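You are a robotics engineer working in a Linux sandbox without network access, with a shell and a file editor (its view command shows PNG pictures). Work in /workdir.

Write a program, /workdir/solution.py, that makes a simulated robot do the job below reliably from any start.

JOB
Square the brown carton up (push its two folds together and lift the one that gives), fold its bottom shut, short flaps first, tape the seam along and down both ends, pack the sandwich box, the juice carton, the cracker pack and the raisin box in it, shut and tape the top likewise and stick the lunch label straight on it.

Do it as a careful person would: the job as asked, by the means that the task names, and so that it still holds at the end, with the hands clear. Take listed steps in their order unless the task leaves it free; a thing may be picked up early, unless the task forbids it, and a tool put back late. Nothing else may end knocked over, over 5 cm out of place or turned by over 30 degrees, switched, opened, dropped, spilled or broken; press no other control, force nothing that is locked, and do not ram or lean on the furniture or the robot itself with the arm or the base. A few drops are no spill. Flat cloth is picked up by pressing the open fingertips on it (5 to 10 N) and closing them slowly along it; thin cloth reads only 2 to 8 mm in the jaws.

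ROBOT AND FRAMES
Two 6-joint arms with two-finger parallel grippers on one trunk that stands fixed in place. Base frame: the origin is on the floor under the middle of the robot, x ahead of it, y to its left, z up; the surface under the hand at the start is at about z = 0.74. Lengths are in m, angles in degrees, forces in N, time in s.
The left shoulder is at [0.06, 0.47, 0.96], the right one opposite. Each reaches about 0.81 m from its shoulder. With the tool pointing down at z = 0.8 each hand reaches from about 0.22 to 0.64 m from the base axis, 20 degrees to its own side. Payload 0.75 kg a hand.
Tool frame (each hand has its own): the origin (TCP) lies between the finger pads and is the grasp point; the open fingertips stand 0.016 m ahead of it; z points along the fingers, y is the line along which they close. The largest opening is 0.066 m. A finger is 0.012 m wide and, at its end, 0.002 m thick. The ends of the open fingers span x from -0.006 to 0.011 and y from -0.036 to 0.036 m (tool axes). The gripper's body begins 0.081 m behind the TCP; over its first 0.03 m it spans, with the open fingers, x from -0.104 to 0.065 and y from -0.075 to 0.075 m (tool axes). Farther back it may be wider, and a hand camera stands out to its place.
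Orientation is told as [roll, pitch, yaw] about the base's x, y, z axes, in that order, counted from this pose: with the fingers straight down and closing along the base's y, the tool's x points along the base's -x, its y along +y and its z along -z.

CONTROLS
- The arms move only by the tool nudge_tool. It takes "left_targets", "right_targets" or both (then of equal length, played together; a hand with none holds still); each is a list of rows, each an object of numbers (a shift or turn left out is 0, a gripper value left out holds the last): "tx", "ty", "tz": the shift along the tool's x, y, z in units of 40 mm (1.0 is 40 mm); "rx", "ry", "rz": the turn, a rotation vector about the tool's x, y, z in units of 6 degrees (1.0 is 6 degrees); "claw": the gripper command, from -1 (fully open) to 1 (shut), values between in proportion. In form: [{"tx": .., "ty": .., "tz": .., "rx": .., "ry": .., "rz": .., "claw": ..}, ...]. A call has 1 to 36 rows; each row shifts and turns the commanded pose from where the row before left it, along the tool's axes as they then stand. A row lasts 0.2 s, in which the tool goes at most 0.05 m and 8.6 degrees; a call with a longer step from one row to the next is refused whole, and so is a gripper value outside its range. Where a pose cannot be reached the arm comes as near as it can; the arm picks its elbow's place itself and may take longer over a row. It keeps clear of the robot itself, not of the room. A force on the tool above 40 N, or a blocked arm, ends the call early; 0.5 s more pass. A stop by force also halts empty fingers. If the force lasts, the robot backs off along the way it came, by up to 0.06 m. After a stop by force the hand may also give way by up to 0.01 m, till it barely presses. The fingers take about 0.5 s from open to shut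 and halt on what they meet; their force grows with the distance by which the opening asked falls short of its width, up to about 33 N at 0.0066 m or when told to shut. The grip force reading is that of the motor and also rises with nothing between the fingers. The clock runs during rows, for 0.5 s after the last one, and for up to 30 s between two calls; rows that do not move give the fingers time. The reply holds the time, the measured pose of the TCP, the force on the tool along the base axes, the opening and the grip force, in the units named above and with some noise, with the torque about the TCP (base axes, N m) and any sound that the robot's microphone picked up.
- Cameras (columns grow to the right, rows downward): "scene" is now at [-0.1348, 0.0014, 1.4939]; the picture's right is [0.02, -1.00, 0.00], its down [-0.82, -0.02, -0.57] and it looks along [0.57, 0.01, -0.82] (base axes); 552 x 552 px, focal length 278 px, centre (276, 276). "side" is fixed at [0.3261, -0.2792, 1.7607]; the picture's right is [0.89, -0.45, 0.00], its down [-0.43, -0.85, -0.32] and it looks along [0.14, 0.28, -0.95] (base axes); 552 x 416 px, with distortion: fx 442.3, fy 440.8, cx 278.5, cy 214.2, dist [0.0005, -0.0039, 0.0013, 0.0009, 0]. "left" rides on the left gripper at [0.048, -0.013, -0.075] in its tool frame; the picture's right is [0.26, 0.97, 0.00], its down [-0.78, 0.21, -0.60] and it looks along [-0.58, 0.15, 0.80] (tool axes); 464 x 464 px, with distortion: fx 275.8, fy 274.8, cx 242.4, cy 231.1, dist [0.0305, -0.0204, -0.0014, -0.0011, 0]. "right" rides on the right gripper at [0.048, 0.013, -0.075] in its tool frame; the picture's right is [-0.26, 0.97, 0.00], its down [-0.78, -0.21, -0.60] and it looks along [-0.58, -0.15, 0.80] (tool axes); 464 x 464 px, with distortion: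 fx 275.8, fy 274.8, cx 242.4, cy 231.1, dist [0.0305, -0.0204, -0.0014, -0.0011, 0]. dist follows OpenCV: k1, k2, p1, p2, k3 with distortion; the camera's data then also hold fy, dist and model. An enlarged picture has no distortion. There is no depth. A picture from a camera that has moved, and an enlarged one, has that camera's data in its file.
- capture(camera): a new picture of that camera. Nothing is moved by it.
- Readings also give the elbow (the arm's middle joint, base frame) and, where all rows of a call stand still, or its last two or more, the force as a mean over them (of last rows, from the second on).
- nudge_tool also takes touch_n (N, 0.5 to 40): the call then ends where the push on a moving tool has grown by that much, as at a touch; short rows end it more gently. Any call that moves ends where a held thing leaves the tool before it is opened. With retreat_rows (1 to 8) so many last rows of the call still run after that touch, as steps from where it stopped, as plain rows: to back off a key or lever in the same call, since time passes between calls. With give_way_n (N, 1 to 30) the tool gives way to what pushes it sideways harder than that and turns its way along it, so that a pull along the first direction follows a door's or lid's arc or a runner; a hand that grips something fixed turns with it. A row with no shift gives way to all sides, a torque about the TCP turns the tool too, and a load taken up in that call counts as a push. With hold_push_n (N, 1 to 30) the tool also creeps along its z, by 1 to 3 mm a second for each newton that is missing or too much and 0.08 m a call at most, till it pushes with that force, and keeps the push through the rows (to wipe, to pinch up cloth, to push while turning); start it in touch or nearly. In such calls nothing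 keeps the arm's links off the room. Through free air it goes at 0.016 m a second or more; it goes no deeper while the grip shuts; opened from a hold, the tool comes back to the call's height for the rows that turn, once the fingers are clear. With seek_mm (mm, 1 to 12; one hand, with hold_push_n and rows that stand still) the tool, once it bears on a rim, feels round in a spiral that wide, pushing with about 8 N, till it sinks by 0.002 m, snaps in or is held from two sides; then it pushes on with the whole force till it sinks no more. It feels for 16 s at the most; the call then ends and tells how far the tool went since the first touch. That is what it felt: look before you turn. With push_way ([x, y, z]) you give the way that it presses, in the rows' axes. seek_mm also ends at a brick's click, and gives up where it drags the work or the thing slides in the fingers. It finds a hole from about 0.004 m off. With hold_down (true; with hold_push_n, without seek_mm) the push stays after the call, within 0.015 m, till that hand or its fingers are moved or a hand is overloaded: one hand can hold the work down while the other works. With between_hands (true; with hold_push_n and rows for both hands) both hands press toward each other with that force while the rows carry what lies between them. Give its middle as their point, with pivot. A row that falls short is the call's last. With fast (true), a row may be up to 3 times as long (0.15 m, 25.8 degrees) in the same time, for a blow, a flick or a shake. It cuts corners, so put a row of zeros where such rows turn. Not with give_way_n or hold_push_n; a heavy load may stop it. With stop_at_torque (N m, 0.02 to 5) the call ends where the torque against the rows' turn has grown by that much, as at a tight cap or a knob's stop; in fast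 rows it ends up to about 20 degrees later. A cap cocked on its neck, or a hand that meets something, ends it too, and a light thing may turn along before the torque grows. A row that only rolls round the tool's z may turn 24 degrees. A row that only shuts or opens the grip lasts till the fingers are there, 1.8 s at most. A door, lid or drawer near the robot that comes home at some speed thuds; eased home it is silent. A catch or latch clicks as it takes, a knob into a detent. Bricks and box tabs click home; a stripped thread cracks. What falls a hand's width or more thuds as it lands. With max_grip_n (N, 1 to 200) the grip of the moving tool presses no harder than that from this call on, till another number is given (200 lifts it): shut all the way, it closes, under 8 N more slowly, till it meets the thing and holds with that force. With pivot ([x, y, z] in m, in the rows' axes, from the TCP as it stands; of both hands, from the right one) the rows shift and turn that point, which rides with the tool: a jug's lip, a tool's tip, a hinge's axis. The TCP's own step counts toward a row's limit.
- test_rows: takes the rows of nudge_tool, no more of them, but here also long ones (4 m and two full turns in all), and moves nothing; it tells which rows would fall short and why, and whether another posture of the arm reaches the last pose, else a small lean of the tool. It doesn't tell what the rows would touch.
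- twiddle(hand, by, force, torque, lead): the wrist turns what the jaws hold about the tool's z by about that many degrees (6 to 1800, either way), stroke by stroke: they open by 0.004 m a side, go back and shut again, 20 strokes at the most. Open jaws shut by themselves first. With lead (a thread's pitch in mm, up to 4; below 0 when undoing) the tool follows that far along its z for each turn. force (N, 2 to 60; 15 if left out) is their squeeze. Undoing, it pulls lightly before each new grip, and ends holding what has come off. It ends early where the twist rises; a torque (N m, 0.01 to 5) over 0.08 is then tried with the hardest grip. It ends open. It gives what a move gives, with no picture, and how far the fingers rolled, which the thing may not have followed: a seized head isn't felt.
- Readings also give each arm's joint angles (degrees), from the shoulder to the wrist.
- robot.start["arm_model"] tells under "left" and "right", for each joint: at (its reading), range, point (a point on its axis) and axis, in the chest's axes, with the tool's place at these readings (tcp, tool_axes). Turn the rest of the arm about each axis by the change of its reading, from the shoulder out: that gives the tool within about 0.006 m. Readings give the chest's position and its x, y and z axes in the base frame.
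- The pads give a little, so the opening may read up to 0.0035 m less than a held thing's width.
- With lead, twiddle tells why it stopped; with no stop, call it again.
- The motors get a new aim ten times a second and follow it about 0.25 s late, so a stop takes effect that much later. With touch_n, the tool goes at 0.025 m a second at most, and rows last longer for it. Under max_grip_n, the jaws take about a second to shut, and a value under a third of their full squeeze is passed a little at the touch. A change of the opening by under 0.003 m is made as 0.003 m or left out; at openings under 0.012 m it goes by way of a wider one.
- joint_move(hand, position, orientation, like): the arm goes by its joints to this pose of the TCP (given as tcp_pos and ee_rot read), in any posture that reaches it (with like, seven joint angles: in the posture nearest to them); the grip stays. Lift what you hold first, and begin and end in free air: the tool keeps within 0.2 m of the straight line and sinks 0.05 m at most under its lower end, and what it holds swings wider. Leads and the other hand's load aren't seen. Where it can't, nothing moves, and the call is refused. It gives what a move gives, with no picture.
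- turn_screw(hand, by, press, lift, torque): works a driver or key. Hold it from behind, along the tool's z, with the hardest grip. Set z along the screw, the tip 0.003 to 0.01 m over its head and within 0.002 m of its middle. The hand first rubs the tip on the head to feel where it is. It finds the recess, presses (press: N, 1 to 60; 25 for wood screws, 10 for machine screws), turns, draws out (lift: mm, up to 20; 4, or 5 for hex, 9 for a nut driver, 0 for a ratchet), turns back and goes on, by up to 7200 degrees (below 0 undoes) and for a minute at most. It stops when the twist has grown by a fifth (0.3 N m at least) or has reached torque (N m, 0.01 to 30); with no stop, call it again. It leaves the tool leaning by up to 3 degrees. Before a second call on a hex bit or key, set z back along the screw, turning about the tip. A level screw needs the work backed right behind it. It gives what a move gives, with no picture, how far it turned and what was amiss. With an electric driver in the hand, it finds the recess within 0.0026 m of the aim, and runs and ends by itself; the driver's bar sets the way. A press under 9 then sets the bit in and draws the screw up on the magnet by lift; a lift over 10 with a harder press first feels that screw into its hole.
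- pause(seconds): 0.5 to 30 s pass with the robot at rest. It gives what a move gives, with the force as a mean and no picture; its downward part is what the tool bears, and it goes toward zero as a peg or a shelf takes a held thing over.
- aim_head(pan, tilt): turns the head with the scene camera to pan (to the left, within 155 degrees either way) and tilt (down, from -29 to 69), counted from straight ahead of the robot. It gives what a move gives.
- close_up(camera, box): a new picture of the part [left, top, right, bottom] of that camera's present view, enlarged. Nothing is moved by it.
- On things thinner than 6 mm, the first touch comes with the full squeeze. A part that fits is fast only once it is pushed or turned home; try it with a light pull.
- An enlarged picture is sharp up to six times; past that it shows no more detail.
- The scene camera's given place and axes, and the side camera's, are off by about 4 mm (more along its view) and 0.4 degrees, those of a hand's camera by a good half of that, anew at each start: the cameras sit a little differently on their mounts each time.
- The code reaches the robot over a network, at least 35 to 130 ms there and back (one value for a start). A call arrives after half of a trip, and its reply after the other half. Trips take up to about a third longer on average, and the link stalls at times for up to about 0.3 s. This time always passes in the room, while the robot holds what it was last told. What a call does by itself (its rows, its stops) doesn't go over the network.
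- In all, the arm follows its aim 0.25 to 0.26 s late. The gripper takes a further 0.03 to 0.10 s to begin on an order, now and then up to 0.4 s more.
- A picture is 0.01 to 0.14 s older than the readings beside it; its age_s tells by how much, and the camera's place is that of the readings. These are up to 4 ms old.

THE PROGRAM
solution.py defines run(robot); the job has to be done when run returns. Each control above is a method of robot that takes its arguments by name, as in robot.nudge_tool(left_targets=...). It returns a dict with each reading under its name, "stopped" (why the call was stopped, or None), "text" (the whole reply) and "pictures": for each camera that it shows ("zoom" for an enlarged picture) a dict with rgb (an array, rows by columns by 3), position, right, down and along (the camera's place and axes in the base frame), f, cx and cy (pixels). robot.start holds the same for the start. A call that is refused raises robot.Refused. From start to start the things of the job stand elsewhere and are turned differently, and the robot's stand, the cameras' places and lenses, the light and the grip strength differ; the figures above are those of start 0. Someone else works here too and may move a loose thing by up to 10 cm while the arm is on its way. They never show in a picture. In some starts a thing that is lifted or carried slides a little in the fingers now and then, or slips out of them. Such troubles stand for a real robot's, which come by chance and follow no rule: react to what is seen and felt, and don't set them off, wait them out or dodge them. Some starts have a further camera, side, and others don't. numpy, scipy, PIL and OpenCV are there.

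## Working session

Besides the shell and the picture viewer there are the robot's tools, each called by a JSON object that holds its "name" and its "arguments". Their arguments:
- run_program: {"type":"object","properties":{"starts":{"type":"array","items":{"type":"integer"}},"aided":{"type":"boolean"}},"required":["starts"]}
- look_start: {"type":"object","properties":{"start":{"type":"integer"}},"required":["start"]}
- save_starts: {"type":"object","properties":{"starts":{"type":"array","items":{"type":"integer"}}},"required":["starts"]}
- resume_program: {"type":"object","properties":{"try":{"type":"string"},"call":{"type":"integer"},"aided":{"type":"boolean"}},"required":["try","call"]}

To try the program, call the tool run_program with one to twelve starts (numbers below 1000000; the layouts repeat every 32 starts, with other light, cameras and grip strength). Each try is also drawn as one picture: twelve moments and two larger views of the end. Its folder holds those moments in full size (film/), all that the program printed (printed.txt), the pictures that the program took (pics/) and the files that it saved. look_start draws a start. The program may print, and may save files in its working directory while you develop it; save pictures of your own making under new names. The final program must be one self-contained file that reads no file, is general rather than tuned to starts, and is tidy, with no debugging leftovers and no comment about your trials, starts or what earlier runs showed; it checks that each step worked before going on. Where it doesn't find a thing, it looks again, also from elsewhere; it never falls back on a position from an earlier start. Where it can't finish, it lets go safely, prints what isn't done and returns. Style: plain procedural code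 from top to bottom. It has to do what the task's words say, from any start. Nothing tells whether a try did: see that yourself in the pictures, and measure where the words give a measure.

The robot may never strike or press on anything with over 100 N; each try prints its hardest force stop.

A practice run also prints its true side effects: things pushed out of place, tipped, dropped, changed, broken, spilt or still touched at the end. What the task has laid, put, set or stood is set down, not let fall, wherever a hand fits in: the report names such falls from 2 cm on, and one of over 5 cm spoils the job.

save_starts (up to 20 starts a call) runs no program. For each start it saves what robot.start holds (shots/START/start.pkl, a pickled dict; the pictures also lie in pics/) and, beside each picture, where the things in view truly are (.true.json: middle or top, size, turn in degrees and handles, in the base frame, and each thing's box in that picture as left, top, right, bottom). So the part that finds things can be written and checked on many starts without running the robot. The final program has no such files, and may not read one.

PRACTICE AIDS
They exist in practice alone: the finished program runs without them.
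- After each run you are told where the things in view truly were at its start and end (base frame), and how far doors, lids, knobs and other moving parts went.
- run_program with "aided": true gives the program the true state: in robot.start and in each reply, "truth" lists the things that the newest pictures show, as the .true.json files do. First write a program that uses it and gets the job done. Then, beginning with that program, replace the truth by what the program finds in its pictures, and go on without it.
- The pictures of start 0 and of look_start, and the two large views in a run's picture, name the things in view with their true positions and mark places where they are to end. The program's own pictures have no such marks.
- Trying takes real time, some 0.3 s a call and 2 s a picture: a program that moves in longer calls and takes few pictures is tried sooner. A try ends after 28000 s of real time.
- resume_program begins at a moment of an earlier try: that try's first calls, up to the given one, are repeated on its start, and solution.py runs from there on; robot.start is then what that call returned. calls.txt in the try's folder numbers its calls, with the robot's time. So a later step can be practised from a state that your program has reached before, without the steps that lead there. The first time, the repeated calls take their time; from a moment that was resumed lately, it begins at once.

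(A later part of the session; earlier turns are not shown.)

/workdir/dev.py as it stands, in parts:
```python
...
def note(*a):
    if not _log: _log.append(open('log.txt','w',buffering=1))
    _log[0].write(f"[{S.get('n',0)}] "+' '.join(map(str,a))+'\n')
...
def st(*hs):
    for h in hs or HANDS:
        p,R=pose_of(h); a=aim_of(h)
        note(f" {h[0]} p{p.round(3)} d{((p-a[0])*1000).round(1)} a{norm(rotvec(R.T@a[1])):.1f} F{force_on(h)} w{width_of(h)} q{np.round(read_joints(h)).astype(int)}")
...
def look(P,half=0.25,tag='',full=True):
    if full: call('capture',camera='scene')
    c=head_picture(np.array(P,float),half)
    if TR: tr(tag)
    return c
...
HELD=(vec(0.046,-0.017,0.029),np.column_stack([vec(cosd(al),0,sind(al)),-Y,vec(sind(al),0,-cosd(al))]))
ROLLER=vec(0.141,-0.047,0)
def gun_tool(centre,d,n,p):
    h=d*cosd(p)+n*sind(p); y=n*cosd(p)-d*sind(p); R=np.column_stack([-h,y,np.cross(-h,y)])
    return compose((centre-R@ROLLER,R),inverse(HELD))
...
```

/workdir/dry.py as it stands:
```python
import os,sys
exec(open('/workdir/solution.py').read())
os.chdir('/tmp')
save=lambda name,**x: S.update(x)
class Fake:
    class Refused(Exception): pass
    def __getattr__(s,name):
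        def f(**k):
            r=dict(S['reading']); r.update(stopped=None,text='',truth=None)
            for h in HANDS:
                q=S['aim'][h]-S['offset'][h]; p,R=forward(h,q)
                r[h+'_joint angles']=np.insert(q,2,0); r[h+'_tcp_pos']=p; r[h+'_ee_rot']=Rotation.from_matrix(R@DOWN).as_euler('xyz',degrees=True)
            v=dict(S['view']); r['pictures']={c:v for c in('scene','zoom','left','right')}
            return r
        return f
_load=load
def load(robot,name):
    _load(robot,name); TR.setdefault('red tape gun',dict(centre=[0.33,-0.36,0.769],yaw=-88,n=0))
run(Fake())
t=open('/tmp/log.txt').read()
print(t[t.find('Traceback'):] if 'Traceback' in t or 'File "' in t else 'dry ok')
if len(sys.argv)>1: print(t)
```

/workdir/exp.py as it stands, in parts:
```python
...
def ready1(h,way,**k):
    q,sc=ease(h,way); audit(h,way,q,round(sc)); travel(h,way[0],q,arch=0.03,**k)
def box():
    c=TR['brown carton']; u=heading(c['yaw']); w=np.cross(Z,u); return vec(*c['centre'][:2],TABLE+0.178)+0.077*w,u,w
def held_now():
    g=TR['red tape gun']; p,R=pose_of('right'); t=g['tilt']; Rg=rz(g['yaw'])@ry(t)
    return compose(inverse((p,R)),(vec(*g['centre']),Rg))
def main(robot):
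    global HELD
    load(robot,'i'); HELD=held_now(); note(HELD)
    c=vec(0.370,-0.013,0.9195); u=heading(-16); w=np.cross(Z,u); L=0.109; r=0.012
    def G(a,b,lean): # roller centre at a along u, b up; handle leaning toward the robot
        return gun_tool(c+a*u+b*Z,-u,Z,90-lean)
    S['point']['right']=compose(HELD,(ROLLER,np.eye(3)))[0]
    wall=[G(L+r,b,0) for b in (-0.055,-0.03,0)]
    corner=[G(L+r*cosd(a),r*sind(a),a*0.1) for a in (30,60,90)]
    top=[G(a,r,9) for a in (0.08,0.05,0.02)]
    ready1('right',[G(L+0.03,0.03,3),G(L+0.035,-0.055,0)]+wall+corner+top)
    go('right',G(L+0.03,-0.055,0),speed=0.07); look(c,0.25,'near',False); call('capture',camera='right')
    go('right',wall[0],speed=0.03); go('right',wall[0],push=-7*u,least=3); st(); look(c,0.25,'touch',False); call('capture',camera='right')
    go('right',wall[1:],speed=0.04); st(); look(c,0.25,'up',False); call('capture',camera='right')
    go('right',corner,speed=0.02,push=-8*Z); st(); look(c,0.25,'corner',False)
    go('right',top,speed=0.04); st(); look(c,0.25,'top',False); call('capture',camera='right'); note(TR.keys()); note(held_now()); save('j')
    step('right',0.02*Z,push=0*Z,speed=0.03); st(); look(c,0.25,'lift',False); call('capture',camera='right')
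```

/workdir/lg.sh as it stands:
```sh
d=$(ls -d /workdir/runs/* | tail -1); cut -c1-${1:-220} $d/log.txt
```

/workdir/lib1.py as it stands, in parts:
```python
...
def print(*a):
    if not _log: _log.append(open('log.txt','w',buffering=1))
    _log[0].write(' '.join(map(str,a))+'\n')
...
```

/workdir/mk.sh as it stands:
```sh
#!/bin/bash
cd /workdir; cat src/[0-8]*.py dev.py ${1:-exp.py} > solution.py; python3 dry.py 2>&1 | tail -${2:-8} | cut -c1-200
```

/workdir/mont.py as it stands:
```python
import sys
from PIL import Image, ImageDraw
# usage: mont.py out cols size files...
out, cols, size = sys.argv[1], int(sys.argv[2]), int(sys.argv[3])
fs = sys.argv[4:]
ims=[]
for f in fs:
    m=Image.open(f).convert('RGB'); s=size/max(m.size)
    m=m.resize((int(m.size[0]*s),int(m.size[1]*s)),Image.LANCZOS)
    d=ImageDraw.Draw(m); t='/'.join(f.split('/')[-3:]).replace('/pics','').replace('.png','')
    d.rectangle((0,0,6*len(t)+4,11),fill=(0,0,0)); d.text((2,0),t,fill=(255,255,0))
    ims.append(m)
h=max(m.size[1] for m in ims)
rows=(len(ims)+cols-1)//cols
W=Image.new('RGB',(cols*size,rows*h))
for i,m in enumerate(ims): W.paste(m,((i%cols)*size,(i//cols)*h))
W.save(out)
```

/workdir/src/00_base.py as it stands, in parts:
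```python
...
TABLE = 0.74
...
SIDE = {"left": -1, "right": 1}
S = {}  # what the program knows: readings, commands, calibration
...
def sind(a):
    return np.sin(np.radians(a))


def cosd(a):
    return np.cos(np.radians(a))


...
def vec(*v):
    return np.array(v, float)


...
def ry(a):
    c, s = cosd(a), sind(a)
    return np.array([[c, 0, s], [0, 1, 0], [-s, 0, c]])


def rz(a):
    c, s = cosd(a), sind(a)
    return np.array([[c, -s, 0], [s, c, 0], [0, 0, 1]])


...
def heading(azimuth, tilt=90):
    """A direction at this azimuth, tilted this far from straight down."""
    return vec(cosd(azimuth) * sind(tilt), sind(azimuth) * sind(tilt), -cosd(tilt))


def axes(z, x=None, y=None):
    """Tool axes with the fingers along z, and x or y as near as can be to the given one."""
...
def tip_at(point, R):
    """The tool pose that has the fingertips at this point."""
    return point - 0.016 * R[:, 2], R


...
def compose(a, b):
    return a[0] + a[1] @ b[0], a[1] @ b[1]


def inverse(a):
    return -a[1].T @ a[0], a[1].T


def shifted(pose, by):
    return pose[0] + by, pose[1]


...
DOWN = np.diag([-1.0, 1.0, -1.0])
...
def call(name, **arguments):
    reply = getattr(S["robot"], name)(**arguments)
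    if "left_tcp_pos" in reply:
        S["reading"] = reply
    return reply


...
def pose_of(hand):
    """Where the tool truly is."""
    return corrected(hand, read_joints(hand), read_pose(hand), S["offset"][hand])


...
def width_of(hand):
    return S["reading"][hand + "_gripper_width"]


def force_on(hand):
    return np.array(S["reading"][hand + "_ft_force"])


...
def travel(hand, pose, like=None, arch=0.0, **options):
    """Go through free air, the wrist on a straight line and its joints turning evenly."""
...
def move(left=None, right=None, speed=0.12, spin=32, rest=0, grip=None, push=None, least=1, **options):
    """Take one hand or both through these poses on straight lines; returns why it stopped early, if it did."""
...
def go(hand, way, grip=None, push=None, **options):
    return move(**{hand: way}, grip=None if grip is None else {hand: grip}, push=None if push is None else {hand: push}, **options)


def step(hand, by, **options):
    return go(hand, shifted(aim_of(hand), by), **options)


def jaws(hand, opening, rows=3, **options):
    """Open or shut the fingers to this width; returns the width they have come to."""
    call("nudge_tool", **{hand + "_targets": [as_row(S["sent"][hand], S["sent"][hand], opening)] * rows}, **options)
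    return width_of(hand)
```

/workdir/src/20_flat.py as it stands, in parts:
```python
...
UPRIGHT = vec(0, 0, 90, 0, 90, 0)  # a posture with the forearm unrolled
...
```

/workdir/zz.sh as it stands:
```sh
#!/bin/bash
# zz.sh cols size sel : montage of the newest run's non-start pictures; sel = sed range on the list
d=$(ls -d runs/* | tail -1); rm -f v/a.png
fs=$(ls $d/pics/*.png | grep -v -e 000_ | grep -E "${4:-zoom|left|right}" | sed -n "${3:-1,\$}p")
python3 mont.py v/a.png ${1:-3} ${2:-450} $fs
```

```bash
cd /workdir
python3 - <<'E'
s=open('exp.py').read()
i=s.index('def box()')
s=s[:i]+'''def box():
    a,b=TR['brown carton'],TR['back wall']; u=heading(a['yaw']); w=np.cross(Z,u); c=(vec(*a['centre'])+b['centre'])/2; c[2]=TABLE+0.177; return c,u,w
def edge_pose(c,w,a,up,back=0.014):
    t=np.interp(a,(30,70,88),(91,76,66)); R=axes(-w*sind(t)-Z*cosd(t),x=up*Z)
    p=c+0.075*w+0.076*(Z*cosd(a)-w*sind(a))+0.004*(w*cosd(a)+Z*sind(a))
    return p-R@vec(-up*(0.006+0.257*back),0,0.016-back),R
def ruler(c,u,a,b,z=0.0):
    w=np.cross(Z,u); R=axes(-w*sind(73)-Z*cosd(73),x=Z)
    return c+a*u+b*w+(0.003+z)*Z-R@vec(-0.006,0,0.016),R
def held_now():
    g=TR['red tape gun']; p,R=pose_of('right'); t=g['tilt']; Rg=rz(g['yaw'])@ry(t)
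    return compose(inverse((p,R)),(vec(*g['centre']),Rg))
def main(robot):
    global HELD
    load(robot,'f'); c,u,w=box()
    travel('left',(vec(0.3,0.3,1.05),DOWN),UPRIGHT)
    def pinch(t):
        uu=heading(-88+60*t); return tip_at(c+t*(vec(0.355,-0.05,c[2])-c)-0.077*np.cross(Z,uu)+0.045*Z,axes(-Z-0.2*uu,x=uu))
    way=[pinch(t) for t in np.linspace(0,1,6)]
    ready1('right',[shifted(way[0],0.05*Z)]+way,grip=0.04); go('right',way[0],speed=0.07); jaws('right',0,4)
    go('right',way,spin=25); st('right'); jaws('right',0.03); step('right',0.06*Z); look(c,0.2,'yawed')
    if type(robot).__name__=='Fake': TR['brown carton'].update(yaw=-28,centre=vec(0.355,-0.05,0.8)); TR['back wall'].update(centre=vec(0.355,-0.05,0.8))
    c,u,w=box()
    def hold(z): return tip_at(c-0.015*w+z*Z,axes(-Z+0.36*w,x=w))
    def E(h,*aa): return [edge_pose(c+0.02*SIDE[h]*u,-SIDE[h]*w,a,-SIDE[h]) for a in aa]
    way=E('left',*range(0,89,8))
    ready1('left',[shifted(way[0],0.03*Z+0.03*w)]+way,grip=0)
    ready1('right',[hold(0.1),hold(0)],grip=0.066); go('right',hold(0.03)); go('right',hold(-0.016),speed=0.04)
    go('left',shifted(way[0],0.008*Z),speed=0.06)
    go('left',way[:2],speed=0.04,push=-6*Z-1.5*w)
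    go('left',way[2:7],speed=0.05,push=-8*Z); st('left'); look(c,0.2,48,False)
    go('right',[shifted(hold(0.04),-0.015*w),shifted(hold(0.11),-0.04*w)])
    go('left',way[7:],speed=0.04)
    way=E('right',*range(0,89,8))
    ready1('right',[shifted(way[0],0.03*Z-0.03*w)]+way,grip=0)
    go('right',shifted(way[0],0.008*Z),speed=0.06)
    go('right',way[:2],speed=0.04,push=-6*Z+1.5*w)
    go('right',way[2:6],speed=0.05,push=-8*Z); st('right'); look(c,0.2,40,False)
    go('left',E('left',75,60,45),speed=0.05,push=0*Z); step('left',0.04*Z+0.03*w)
    go('right',way[6:],speed=0.04); st('right'); call('pause',seconds=6)
    go('right',E('right',75,60,45),speed=0.05,push=0*Z); step('right',0.04*Z-0.05*w); look(c,0.2,'roof')
    go('left',ruler(c,u,0,-0.028,0.06)); go('left',ruler(c,u,0,-0.022),speed=0.05,push=-10*Z); go('left',ruler(c,u,0,-0.022),push=-20*Z,least=3); st('left'); look(c,0.2,'ruler',False); call('capture',camera='left')
    travel('right',(vec(0.25,-0.4,1.05),DOWN),UPRIGHT,grip=0.066)
    look(vec(0.36,-0.36,0.77),0.2); g=TR['red tape gun']; G=(vec(*g['centre']),rz(g['yaw'])); save('h',G=G)
    T=compose(G,(vec(-0.05,-0.017,-0.010),np.diag([1.,-1,-1])))
    ready1('right',[shifted(T,0.08*Z),T]); go('right',T,speed=0.06); jaws('right',0,5); st('right')
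    S['load']['right']=(0.29,vec(0.06,0,0.04)); e=G[1][:,0]
    go('right',[shifted(T,0.22*sind(a)*Z+0.2*(1-cosd(a))*e) for a in (10,20,30,40,46)]+[shifted(T,0.24*Z+0.06*e)],speed=0.07); st(); look(vec(0.36,-0.3,0.9),0.25); note(TR['red tape gun'])
    if type(robot).__name__!='Fake': HELD=held_now()
    save('i',HELD=HELD); note(HELD[0])
    c,u,w=box(); c[2]=0.9195; L=0.109; r=0.012
    def G(a,b,lean): return gun_tool(c+a*u+b*Z,-u,Z,90-lean)
    S['point']['right']=compose(HELD,(ROLLER,np.eye(3)))[0]
    wall=[G(L+r,b,0) for b in (-0.055,-0.03,0)]
    corner=[G(L+r*cosd(a),r*sind(a),a*0.15) for a in (30,60,90)]
    top=[G(a,r,15) for a in (0.08,0.055)]
    ready1('right',[G(L+0.03,0.03,3),G(L+0.03,-0.055,0)]+wall+corner+top)
    go('right',G(L+0.03,-0.055,0),speed=0.07)
    go('right',wall[0],speed=0.03); go('right',wall[0],push=-5*u,least=3); st(); look(c,0.25,'touch',False); call('capture',camera='left'); save('j')
    go('right',wall[1:],speed=0.04); st(); look(c,0.25,'up',False); call('capture',camera='left')
    go('right',corner,speed=0.02,push=-8*Z); st(); look(c,0.25,'corner',False)
    go('right',top,speed=0.04); st(); look(c,0.25,'top',False); call('capture',camera='left'); save('k')
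    step('right',0.02*Z,push=0*Z,speed=0.03); st(); look(c,0.25,'lift',False); call('capture',camera='left')
'''
open('exp.py','w').write(s)
E
./mk.sh; python3 dry.py v | grep -e q0 | cut -c1-200
```

```text
dry ok
[134] 23 right q0 [ 61.  25.  61.   6.  84. -31.] q1 [  48.   18.   82.   11.   83. -105.] minq5 74 minq3 61 jump 15
[142] 21 left q0 [29. 35. 83. 91. 89. 62.] q1 [44. 40. 77. 74. 66. 70.] minq5 66 minq3 77 jump 5
[143] 0 right q0 [ 53.  13.  80.   3.  67. 171.] q1 [ 53.  17.  94.   4.  49. 169.] minq5 49 minq3 80 jump 18
[153] 15 right q0 [ 39.  -6. 147. -28. -56.  17.] q1 [ 48.  15. 122. -31. -26.  23.] minq5 26 minq3 122 jump 11
[176] 19 right q0 [ 29.   8. 126.   0.  46. -65.] q1 [ 29.  22. 128.   0.  30. -65.] minq5 30 minq3 126 jump 15
[182] 24 right q0 [ 32.  16.  65.  22.  59. -35.] q1 [ 53.   4.  85.  -5.  44. -13.] minq5 44 minq3 65 jump 15
```

```bash
cd /workdir && sed -i 's/axes(-Z+0.36\*w,x=w))/axes(-Z+0.36*w,x=w-0.17*u))/' exp.py && ./mk.sh; python3 dry.py v | grep -e q0 | cut -c1-200 | sed -n 3p
```

```text
dry ok
[143] 10 right q0 [ 53.  13.  80.   3.  67. 160.] q1 [ 53.  17.  94.   4.  49. 159.] minq5 49 minq3 80 jump 18
```

{"name": "resume_program", "arguments": {"try": "036_start13", "call": 133, "aided": true}}

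```text
start 13: the program ran to its end; ended at 418 s after 66 calls; force stops 0; side effects: lunch carton front bottom is still touched; lunch tape gun is still touched; lunch carton back bottom is still touched; picture: runs/041_start13/film.png
truly, at the start (base frame, m): brown carton middle [0.434, 0.088, 0.742], turned -79.0 degrees; sandwich box middle [0.519, 0.501, 0.764], turned 3.0 degrees; brown carton inside top [0.391, 0.079, 0.818], turned -79.0 degrees; juice carton middle [0.524, 0.423, 0.763], turned 3.0 degrees; cracker pack middle [0.527, 0.35, 0.758], turned 3.0 degrees; raisin box middle [0.531, 0.28, 0.755], turned 3.0 degrees; lunch label middle [0.506, -0.289, 0.815], turned -84.0 degrees; brown carton back bottom flap middle [0.375, -0.076, 0.751], turned to 0.0 degrees (shut 90.0, open 0.0); brown carton back wall middle [0.462, -0.06, 0.751], turned to 178.0 degrees (shut 90.0, open 0.0); brown carton front bottom flap middle [0.347, 0.071, 0.742], turned to 0.0 degrees (shut 90.0, open 0.0); brown carton left bottom flap middle [0.345, 0.102, 0.748], turned to 0.0 degrees (shut 90.0, open 0.0); brown carton left wall middle [0.429, 0.117, 0.748], turned to 2.0 degrees (shut 90.0, open 0.0); brown carton back top flap middle [0.549, -0.043, 0.751], turned to 0.0 degrees (shut 90.0, open 0.0); brown carton front top flap middle [0.522, 0.104, 0.742], turned to 0.0 degrees (shut 90.0, open 0.0); brown carton left top flap middle [0.512, 0.133, 0.748], turned to 0.0 degrees (shut 90.0, open 0.0); lunch tray middle [0.525, 0.393, 0.745], turned 3.0 degrees
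truly, at the end (base frame, m): brown carton middle [0.323, -0.124, 0.866], turned -27.0 degrees; sandwich box middle [0.519, 0.501, 0.764], turned 3.0 degrees; brown carton inside top [0.358, -0.056, 0.911], turned -27.0 degrees; juice carton middle [0.524, 0.423, 0.763], turned 3.0 degrees; cracker pack middle [0.527, 0.35, 0.758], turned 3.0 degrees; raisin box middle [0.531, 0.28, 0.755], turned 3.0 degrees; lunch label middle [0.506, -0.289, 0.815], turned -84.0 degrees; brown carton back bottom flap middle [0.381, -0.025, 0.917], turned to 90.3 degrees (shut 90.0, open 0.0); brown carton front bottom flap middle [0.34, -0.09, 0.919], turned to 87.3 degrees (shut 90.0, open 0.0); brown carton left bottom flap middle [0.299, -0.028, 0.913], turned to 90.0 degrees (shut 90.0, open 0.0); brown carton right bottom flap middle [0.423, -0.088, 0.913], turned to 90.0 degrees (shut 90.0, open 0.0); red tape gun middle [0.416, -0.086, 1.089], turned -32.0 degrees; brown carton back wall middle [0.399, 0.009, 0.866], turned to 92.6 degrees (shut 90.0, open 0.0); brown carton left wall middle [0.266, -0.009, 0.866], turned to 87.4 degrees (shut 90.0, open 0.0); brown carton right wall middle [0.456, -0.106, 0.866], turned to 87.4 degrees (shut 90.0, open 0.0); brown carton back top flap middle [0.398, 0.009, 0.778], turned to 0.8 degrees (shut 90.0, open 0.0)
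truly, parts that move: brown carton back bottom flap turns from 90 (shut) to 0 (open) degrees: 0 at the start, 0 to 90.3 on the way, 90.3 at the end; brown carton back wall turns from 90 (shut) to 0 (open) degrees: 178 at the start, 87.6 to 178 on the way, 92.6 at the end; brown carton front bottom flap turns from 90 (shut) to 0 (open) degrees: 0 at the start, -1.3 to 90.3 on the way, 87.3 at the end; brown carton left bottom flap turns from 90 (shut) to 0 (open) degrees: 0 at the start, 0 to 97.6 on the way, 90 at the end; brown carton left wall turns from 90 (shut) to 0 (open) degrees: 2 at the start, 2 to 92.4 on the way, 87.4 at the end; brown carton back top flap turns from 90 (shut) to 0 (open) degrees: 0 at the start, -0.2 to 2.5 on the way, 0.8 at the end; brown carton front top flap turns from 90 (shut) to 0 (open) degrees: 0 at the start, 0 to 3.2 on the way, 3 at the end; brown carton left top flap turns from 90 (shut) to 0 (open) degrees: 0 at the start, 0 to 0 on the way, -0 at the end
```

```bash
cd /workdir && ./lg.sh 200 | grep -v q0 && ./zz.sh 4 350 '5,$' 'zoom|left'
```

```text
[138]  r p[ 0.321 -0.121  0.98 ] d[-0.5 -1.1  1.9] a0.3 F[-7.4 -7.3  0.3] w0.0023 q[  48   18   82   13   81 -103]
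[142] yawed c[0.32, -0.116, 0.866] y-28.0 t90 lbf=80 lw=87 rbf=80 rw=87
[150]  l p[ 0.35  -0.021  0.979] d[-1.4  0.3 -1.6] a0.7 F[-3.   2.1  4.7] w0.0 q[40 40 81 87 78 61]
[151] 48 c[0.32, -0.117, 0.866] y-28.0 t90 bbf=44 ftf=2 lbf=98 lw=87 rbf=92 rw=87
[158]  r p[ 0.362 -0.086  0.988] d[-0.1  0.7  0.8] a0.2 F[-1.7 -2.3 10.6] w0.0 q[ 45  12 133 -20 -56  14]
[159] 40 c[0.337, -0.123, 0.866] y-27.0 t90 bbf=90 btf=1 fbf=39 lbf=90 lw=92 rbf=90 rw=92
[162]  r p[ 0.377 -0.058  0.928] d[-1.4 -1.6 -5.4] a0.5 F[-5.1 -6.5  8.2] w0.0 q[ 48  16 122 -30 -28  25]
[167] roof c[0.333, -0.128, 0.866] y-27.0 t90 bbf=52 fbf=52 ftf=2 lbf=89 lw=92 rbf=89 rw=92
[170]  l p[ 0.355 -0.057  0.929] d[ 0.5  0.5 -1.2] a0.2 F[ 1.4 -1.4 23.7] w0.0 q[44 47 71 77 70 68]
[171] ruler c[0.333, -0.13, 0.866] y-27.0 t90 bbf=90 fbf=87 ftf=3 lbf=90 lw=92 rbf=90 rw=92
[176]  c[0.333, -0.13, 0.866] y-27.0 t90 bbf=90 fbf=87 ftf=3 lbf=90 lw=92 rbf=90 rw=92
[176] CK h
[179]  r p[ 0.338 -0.317  0.758] d[-0.2 -0.2 -0.6] a0.3 F[4.4 2.4 7.6] w0.0218 q[ 29  21 128   2  28 -63]
[180]  l p[ 0.356 -0.057  0.929] d[ 0.7  0.8 -1.2] a0.2 F[ 0.2 -0.9 25.7] w0.0 q[44 47 71 77 70 68]
[180]  r p[ 0.342 -0.378  0.996] d[-1.1 -0.6 -3. ] a0.4 F[ 1.1  0.3 -9.6] w0.0215 q[ 18 -10 114   2  75 -73]
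[182]  c[0.333, -0.13, 0.866] y-27.0 t90 bbf=90 fbf=87 lbf=90 lw=92 rbf=90 rw=92
[182] {'name': 'red tape gun', 'centre': [0.367, -0.422, 0.965], 'size': [0.307, 0.125, 0.058], 'yaw': -86.0, 'tilt': 46, 'foot_top_z': [0.834, 1.097], 'handles': [[0.346, -0.359, 1.033]], 'n': 182}
[182] CK i
[182] [ 0.0458 -0.0226  0.0309]
[186]  l p[ 0.356 -0.057  0.929] d[ 0.6  0.9 -1.2] a0.2 F[ 1.5  0.9 24.6] w0.0 q[44 47 71 77 70 68]
[186]  r p[ 0.501 -0.116  1.052] d[ 0.4  0.1 -7.6] a0.9 F[10.8  2.6 -4.4] w0.0218 q[ 32  17  78  31  48 -41]
[187] touch c[0.333, -0.13, 0.866] y-27.0 t90 bbf=90 fbf=87 lbf=90 lw=92 rbf=90 rw=92
[188] CK j
[189] heard: rip
[189]  l p[ 0.355 -0.057  0.929] d[ 0.5  0.8 -1.2] a0.2 F[ 1.1 -0.2 25.3] w0.0 q[44 47 71 77 70 68]
[189]  r p[ 0.499 -0.114  1.109] d[-2.2  2.5 -5.9] a0.9 F[-4.4 -6.3 -9.5] w0.0224 q[ 32  17  68  28  57 -35]
[190] up c[0.333, -0.13, 0.866] y-27.0 t90 bbf=90 fbf=87 lbf=90 lw=92 rbf=90 rw=92
[192]  l p[ 0.356 -0.057  0.929] d[ 0.5  0.8 -1.2] a0.3 F[ 0.3 -0.4 24.3] w0.0 q[44 47 71 77 70 68]
[192]  r p[ 0.455 -0.094  1.106] d[  6.   -4.3 -21.2] a2.6 F[13.9 10.3  0.9] w0.0224 q[ 42  10  79   9  47 -27]
[193] corner c[0.333, -0.13, 0.866] y-27.0 t90 bbf=90 fbf=87 lbf=90 lw=92 rbf=90 rw=92
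[194]  l p[ 0.355 -0.057  0.929] d[ 0.2  0.7 -1.2] a0.2 F[-0.4  0.6 25.9] w0.0 q[44 47 71 77 70 68]
[194]  r p[ 0.425 -0.085  1.107] d[ 28.3 -21.5 -19.9] a5.5 F[18.   7.2 -1.4] w0.0224 q[ 48   6  84  -2  44 -20]
[195] top c[0.323, -0.125, 0.866] y-27.0 t90 bbf=90 fbf=87 lbf=90 lw=87 rbf=90 rw=87
[196] CK k
[197]  l p[ 0.356 -0.057  0.929] d[ 0.5  0.9 -1.3] a0.3 F[ 0.9 -0.6 25.2] w0.0 q[44 47 71 77 70 68]
[197]  r p[ 0.394 -0.063  1.141] d[-2.2  0.3 -5.2] a1.0 F[ 0.2  1.7 -8.8] w0.0215 q[ 52   5  79  -1  49 -14]
[198] lift c[0.323, -0.124, 0.866] y-27.0 t90 bbf=90 fbf=87 lbf=90 lw=87 rbf=90 rw=87
```

View /workdir/v/a.png

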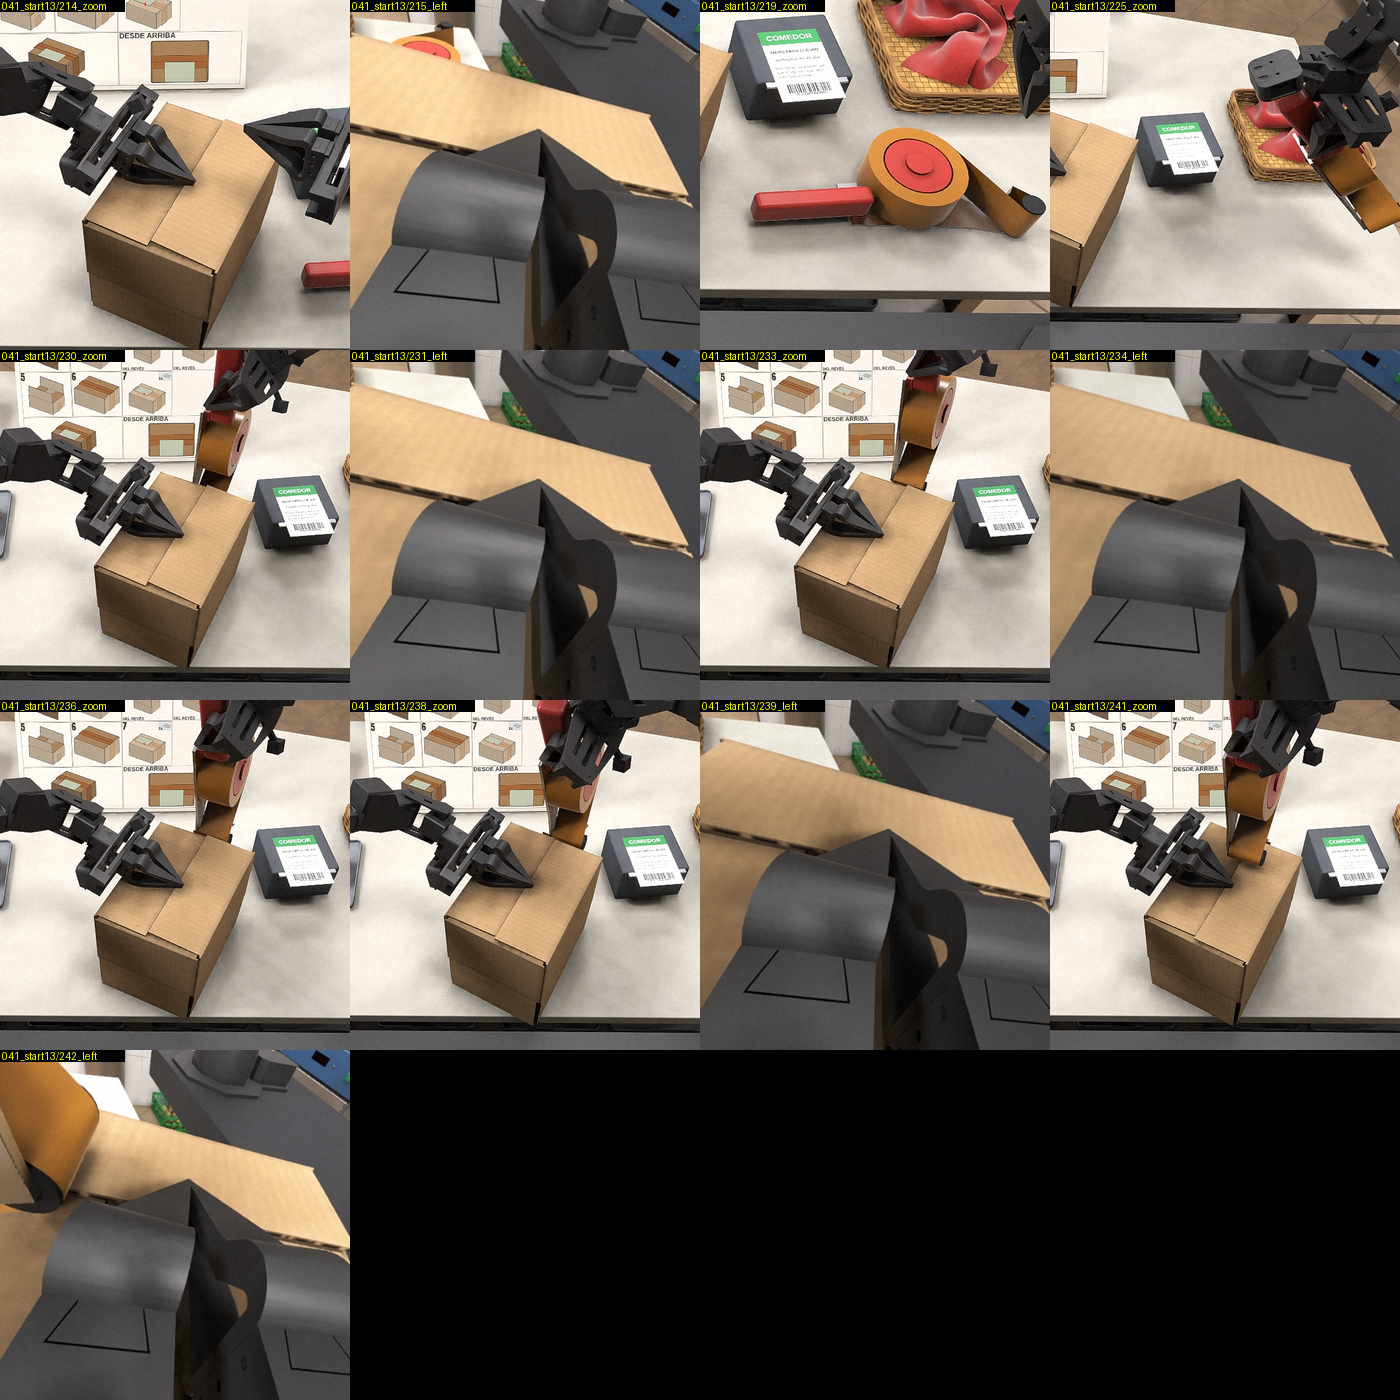

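```bash
cd /workdir && ls runs/041_start13/film runs/041_start13/pics | tr '\n' ' ' | cut -c1-900; python3 - <<'E'
from PIL import Image
import glob
a=Image.open('runs/041_start13/pics/241_zoom.png'); print(a.size)
f=Image.open('runs/041_start13/film.png'); print(f.size)
w,h=a.size
o=Image.new('RGB',(1300,600)); o.paste(a.crop((int(w*.35),int(h*.1),int(w*.8),int(h*.55))).resize((600,600),Image.LANCZOS),(0,0))
W,H=f.size; o.paste(f.crop((W//2,int(H*.55),W,H)).resize((700,600)),(600,0)); o.save('v/a.png')
E
```

```text
runs/041_start13/film: 00_312s.png 01_328s.png 02_328s.png 03_346s.png 04_365s.png 05_365s.png 06_379s.png 07_379s.png 08_389s.png 09_400s.png 10_400s.png 11_418s.png  runs/041_start13/pics: 182_scene.json 182_scene.png 183_zoom.json 183_zoom.png 193_zoom.json 193_zoom.png 201_zoom.json 201_zoom.png 209_scene.json 209_scene.png 210_zoom.json 210_zoom.png 214_zoom.json 214_zoom.png 215_left.json 215_left.png 218_scene.json 218_scene.png 219_zoom.json 219_zoom.png 224_scene.json 224_scene.png 225_zoom.json 225_zoom.png 230_zoom.json 230_zoom.png 231_left.json 231_left.png 233_zoom.json 233_zoom.png 234_left.json 234_left.png 236_zoom.json 236_zoom.png 238_zoom.json 238_zoom.png 239_left.json 239_left.png 241_zoom.json 241_zoom.png 242_left.json 242_left.png 
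(552, 552)
(1280, 1000)
```

View /workdir/v/a.png

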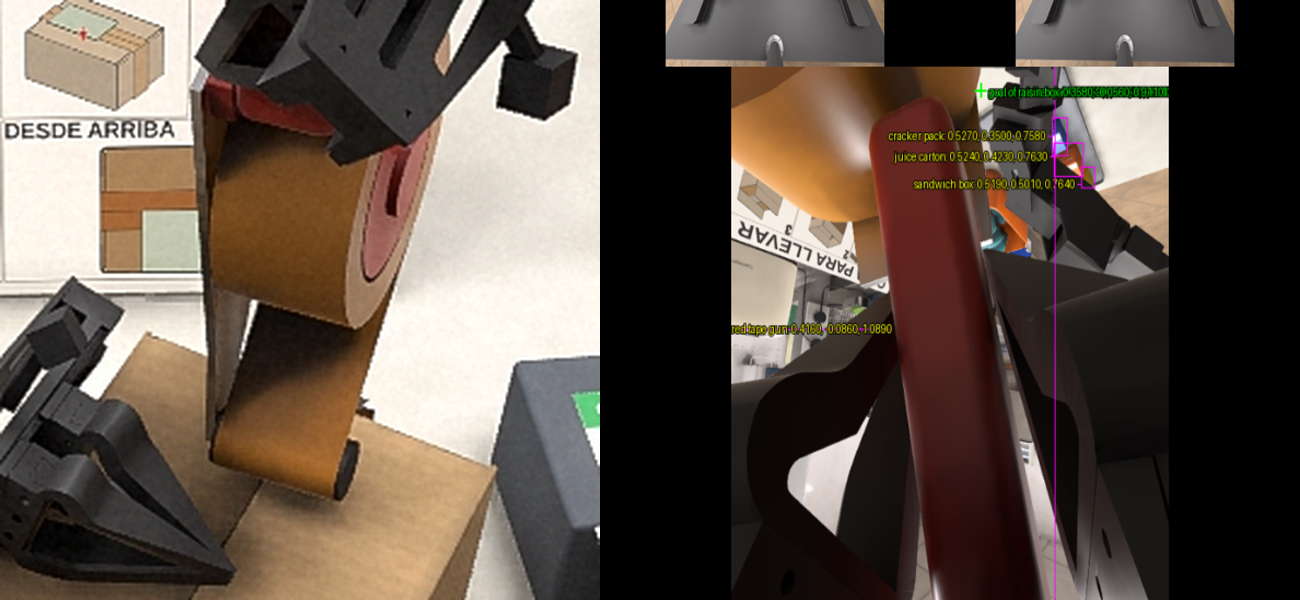

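```bash
cd /workdir && python3 - <<'E'
from PIL import Image
a=Image.open('runs/041_start13/pics/230_zoom.png'); b=Image.open('runs/039_start13/pics/225_zoom.png')
o=Image.new('RGB',(1400,520)); o.paste(a.crop((20,0,340,200)).resize((800,500),Image.LANCZOS),(0,0)); o.paste(b.crop((250,180,552,400)).resize((600,437),Image.LANCZOS),(800,0)); o.save('v/a.png')
E
python3 - <<'E'
s=open('/workdir/exp.py').read()
i=s.index('def main')
s=s[:i]+'''def main(robot):
    global HELD
    load(robot,'j'); HELD=S['HELD']; S['load']['right']=(0.42,vec(0.06,0,0.04))
    c,u,w=box(); c[2]=0.9195; L=0.109; r=0.012
    def G(a,b,lean): return gun_tool(c+a*u+b*Z,-u,Z,90-lean)
    def where(tag):
        look(c,0.2,tag,False); p=compose(compose(pose_of('right'),HELD),(ROLLER,np.eye(3)))[0]-c; note('  roller',(vec(p@u,p@w,p[2])*1000).round(),force_on('right'),width_of('right'))
    go('left',ruler(c,u,-0.03,-0.022),speed=0.04)
    go('right',G(L+r,-0.03,0),speed=0.03); where('a')
    go('right',G(L+r,-0.005,0),speed=0.03); where('b')
    go('right',G(L+0.002,0.025,0),speed=0.03,push=-2*u); where('c')
    go('right',G(L-0.02,0.022,10),speed=0.03); where('d')
    go('right',G(L-0.03,r,20),speed=0.03,push=-5*Z-2*u); where('e')
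    go('right',G(0.03,r,30),speed=0.04); where('f'); save('k')
    move(ruler(c,u,-0.088,-0.022),G(-0.028,r,35),speed=0.04); where('g'); call('capture',camera='left'); save('l')
    go('left',ruler(c,u,-0.088,0.045),speed=0.04); where('h');  go('left',ruler(c,u,0.02,0.045),speed=0.06); where('i'); call('capture',camera='left'); save('m')
'''
open('/workdir/exp.py','w').write(s)
E
./mk.sh
```

```text
dry ok
```

View /workdir/v/a.png

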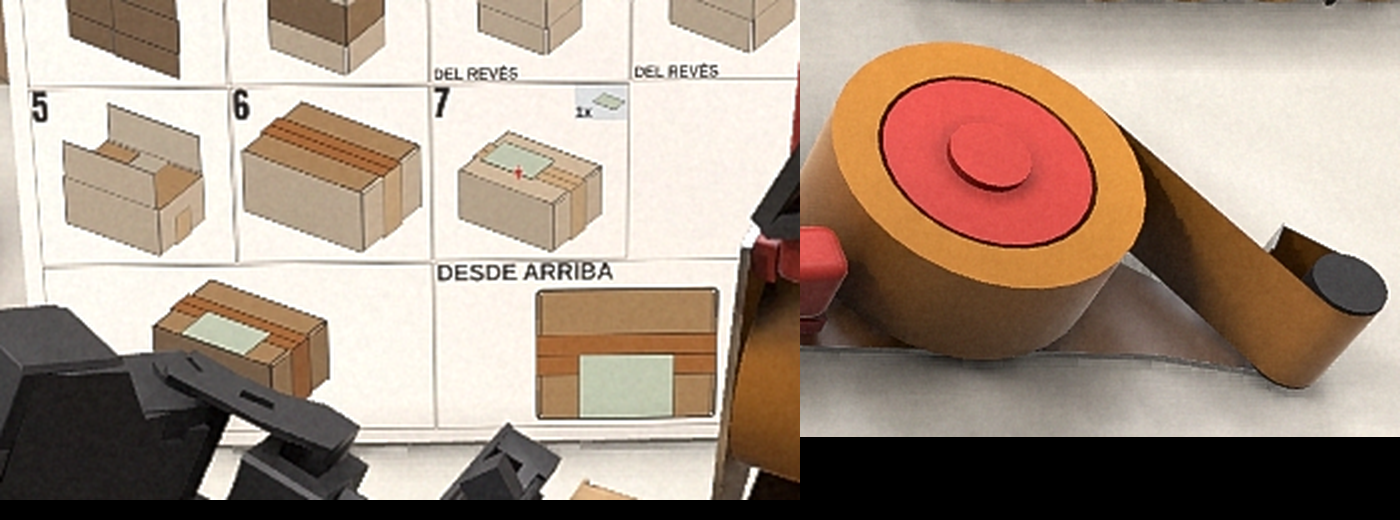

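{"name": "resume_program", "arguments": {"try": "041_start13", "call": 188, "aided": true}}

```text
start 13: the program ran to its end; ended at 429 s after 21 calls; force stops 0; side effects: lunch tape gun is still touched; lunch carton back bottom is still touched; picture: runs/042_start13/film.png
truly, at the start (base frame, m): brown carton middle [0.434, 0.088, 0.742], turned -79.0 degrees; sandwich box middle [0.519, 0.501, 0.764], turned 3.0 degrees; brown carton inside top [0.391, 0.079, 0.818], turned -79.0 degrees; juice carton middle [0.524, 0.423, 0.763], turned 3.0 degrees; cracker pack middle [0.527, 0.35, 0.758], turned 3.0 degrees; raisin box middle [0.531, 0.28, 0.755], turned 3.0 degrees; lunch label middle [0.506, -0.289, 0.815], turned -84.0 degrees; brown carton back bottom flap middle [0.375, -0.076, 0.751], turned to 0.0 degrees (shut 90.0, open 0.0); brown carton back wall middle [0.462, -0.06, 0.751], turned to 178.0 degrees (shut 90.0, open 0.0); brown carton front bottom flap middle [0.347, 0.071, 0.742], turned to 0.0 degrees (shut 90.0, open 0.0); brown carton left bottom flap middle [0.345, 0.102, 0.748], turned to 0.0 degrees (shut 90.0, open 0.0); brown carton left wall middle [0.429, 0.117, 0.748], turned to 2.0 degrees (shut 90.0, open 0.0); brown carton back top flap middle [0.549, -0.043, 0.751], turned to 0.0 degrees (shut 90.0, open 0.0); brown carton front top flap middle [0.522, 0.104, 0.742], turned to 0.0 degrees (shut 90.0, open 0.0); brown carton left top flap middle [0.512, 0.133, 0.748], turned to 0.0 degrees (shut 90.0, open 0.0); lunch tray middle [0.525, 0.393, 0.745], turned 3.0 degrees
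truly, at the end (base frame, m): brown carton middle [0.335, -0.088, 0.866], turned -43.0 degrees; sandwich box middle [0.519, 0.501, 0.764], turned 3.0 degrees; brown carton inside top [0.388, -0.031, 0.909], turned -43.0 degrees; juice carton middle [0.524, 0.423, 0.763], turned 3.0 degrees; cracker pack middle [0.527, 0.35, 0.758], turned 3.0 degrees; raisin box middle [0.531, 0.28, 0.755], turned 3.0 degrees; lunch label middle [0.506, -0.289, 0.815], turned -84.0 degrees; brown carton back bottom flap middle [0.415, -0.003, 0.914], turned to 90.3 degrees (shut 90.0, open 0.0); brown carton front bottom flap middle [0.362, -0.059, 0.916], turned to 90.3 degrees (shut 90.0, open 0.0); brown carton left bottom flap middle [0.339, 0.016, 0.911], turned to 90.0 degrees (shut 90.0, open 0.0); brown carton right bottom flap middle [0.438, -0.078, 0.911], turned to 90.0 degrees (shut 90.0, open 0.0); brown carton back wall middle [0.44, 0.024, 0.862], turned to 89.9 degrees (shut 90.0, open 0.0); red tape gun middle [0.296, -0.023, 1.073], turned -25.0 degrees; brown carton left wall middle [0.31, 0.042, 0.864], turned to 90.1 degrees (shut 90.0, open 0.0); brown carton back top flap middle [0.43, 0.014, 0.776], turned to 18.6 degrees (shut 90.0, open 0.0); brown carton front top flap middle [0.333, -0.09, 0.778], turned to -0.4 degrees (shut 90.0, open 0.0)
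truly, parts that move: brown carton back bottom flap turns from 90 (shut) to 0 (open) degrees: 0 at the start, 0 to 90.3 on the way, 90.3 at the end; brown carton back wall turns from 90 (shut) to 0 (open) degrees: 178 at the start, 87.6 to 178 on the way, 89.9 at the end; brown carton front bottom flap turns from 90 (shut) to 0 (open) degrees: 0 at the start, -1.3 to 90.3 on the way, 90.3 at the end; brown carton left bottom flap turns from 90 (shut) to 0 (open) degrees: 0 at the start, 0 to 97.6 on the way, 90 at the end; brown carton left wall turns from 90 (shut) to 0 (open) degrees: 2 at the start, 2 to 92.4 on the way, 90.1 at the end; brown carton back top flap turns from 90 (shut) to 0 (open) degrees: 0 at the start, -0.2 to 18.6 on the way, 18.6 at the end; brown carton front top flap turns from 90 (shut) to 0 (open) degrees: 0 at the start, -0.4 to 3.2 on the way, -0.4 at the end; brown carton left top flap turns from 90 (shut) to 0 (open) degrees: 0 at the start, 0 to 0 on the way, -0 at the end
```

```bash
cd /workdir && ./lg.sh 200 | grep -v q0 && ./zz.sh 4 350 '3,$' 'zoom|left'
```

```text
[191] a c[0.318, -0.12, 0.866] y-26.0 t90 bbf=90 btf=1 fbf=88 lbf=90 lw=90 rbf=90 rw=90
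[191]   roller [102.   3. -35.] [ 4.4  0.4 -9.5] 0.0218
[193] b c[0.318, -0.12, 0.866] y-26.0 t90 bbf=90 btf=1 fbf=88 lbf=90 lw=90 rbf=90 rw=90
[193]   roller [102.   5.  -6.] [ -4.2  -4.3 -10.7] 0.0218
[195] c c[0.318, -0.12, 0.866] y-26.0 t90 bbf=90 fbf=88 lbf=90 lw=90 rbf=90 rw=90
[195]   roller [97.  1. 21.] [ 1.3  1.3 -9.8] 0.0218
[197] d c[0.318, -0.12, 0.866] y-26.0 t90 bbf=90 fbf=88 lbf=90 lw=90 rbf=90 rw=90
[197]   roller [76.  4. 20.] [10.8  9.2  1.5] 0.0218
[198] heard: rip
[199] e c[0.318, -0.12, 0.866] y-26.0 t90 bbf=90 btf=1 fbf=90 lbf=90 lw=90 rbf=90 rw=90
[199]   roller [71.  6. 17.] [7.1 8.  7.8] 0.0218
[200] heard: rip
[201] f c[0.318, -0.12, 0.866] y-26.0 t90 bbf=90 btf=1 fbf=90 lbf=90 lw=90 rbf=90 rw=90
[201]   roller [27.  4. 17.] [ 1.2 -0.9  7.6] 0.0218
[201] CK k
[203] g c[0.273, -0.094, 0.866] y-25.0 t90 bbf=90 btf=1 fbf=90 lbf=90 lw=90 rbf=90 rw=90
[203]   roller [-31.   4.  17.] [-0.6 -8.7  1.2] 0.0218
[204] CK l
[206] h c[0.282, -0.068, 0.867] y-25.0 t92 bbf=90 btf=18 fbf=90 lbf=90 lw=90 rbf=90 rw=90
[206]   roller [-35.   5.  17.] [-0.4 -6.2  0.4] 0.0218
[208] i c[0.335, -0.088, 0.866] y-43.0 t92 bbf=90 btf=19 fbf=90 lbf=90 lw=90 rbf=90 rw=90
[208]   roller [-34.   4.  16.] [ 0.7 -4.4  1.6] 0.0218
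[209] CK m
```

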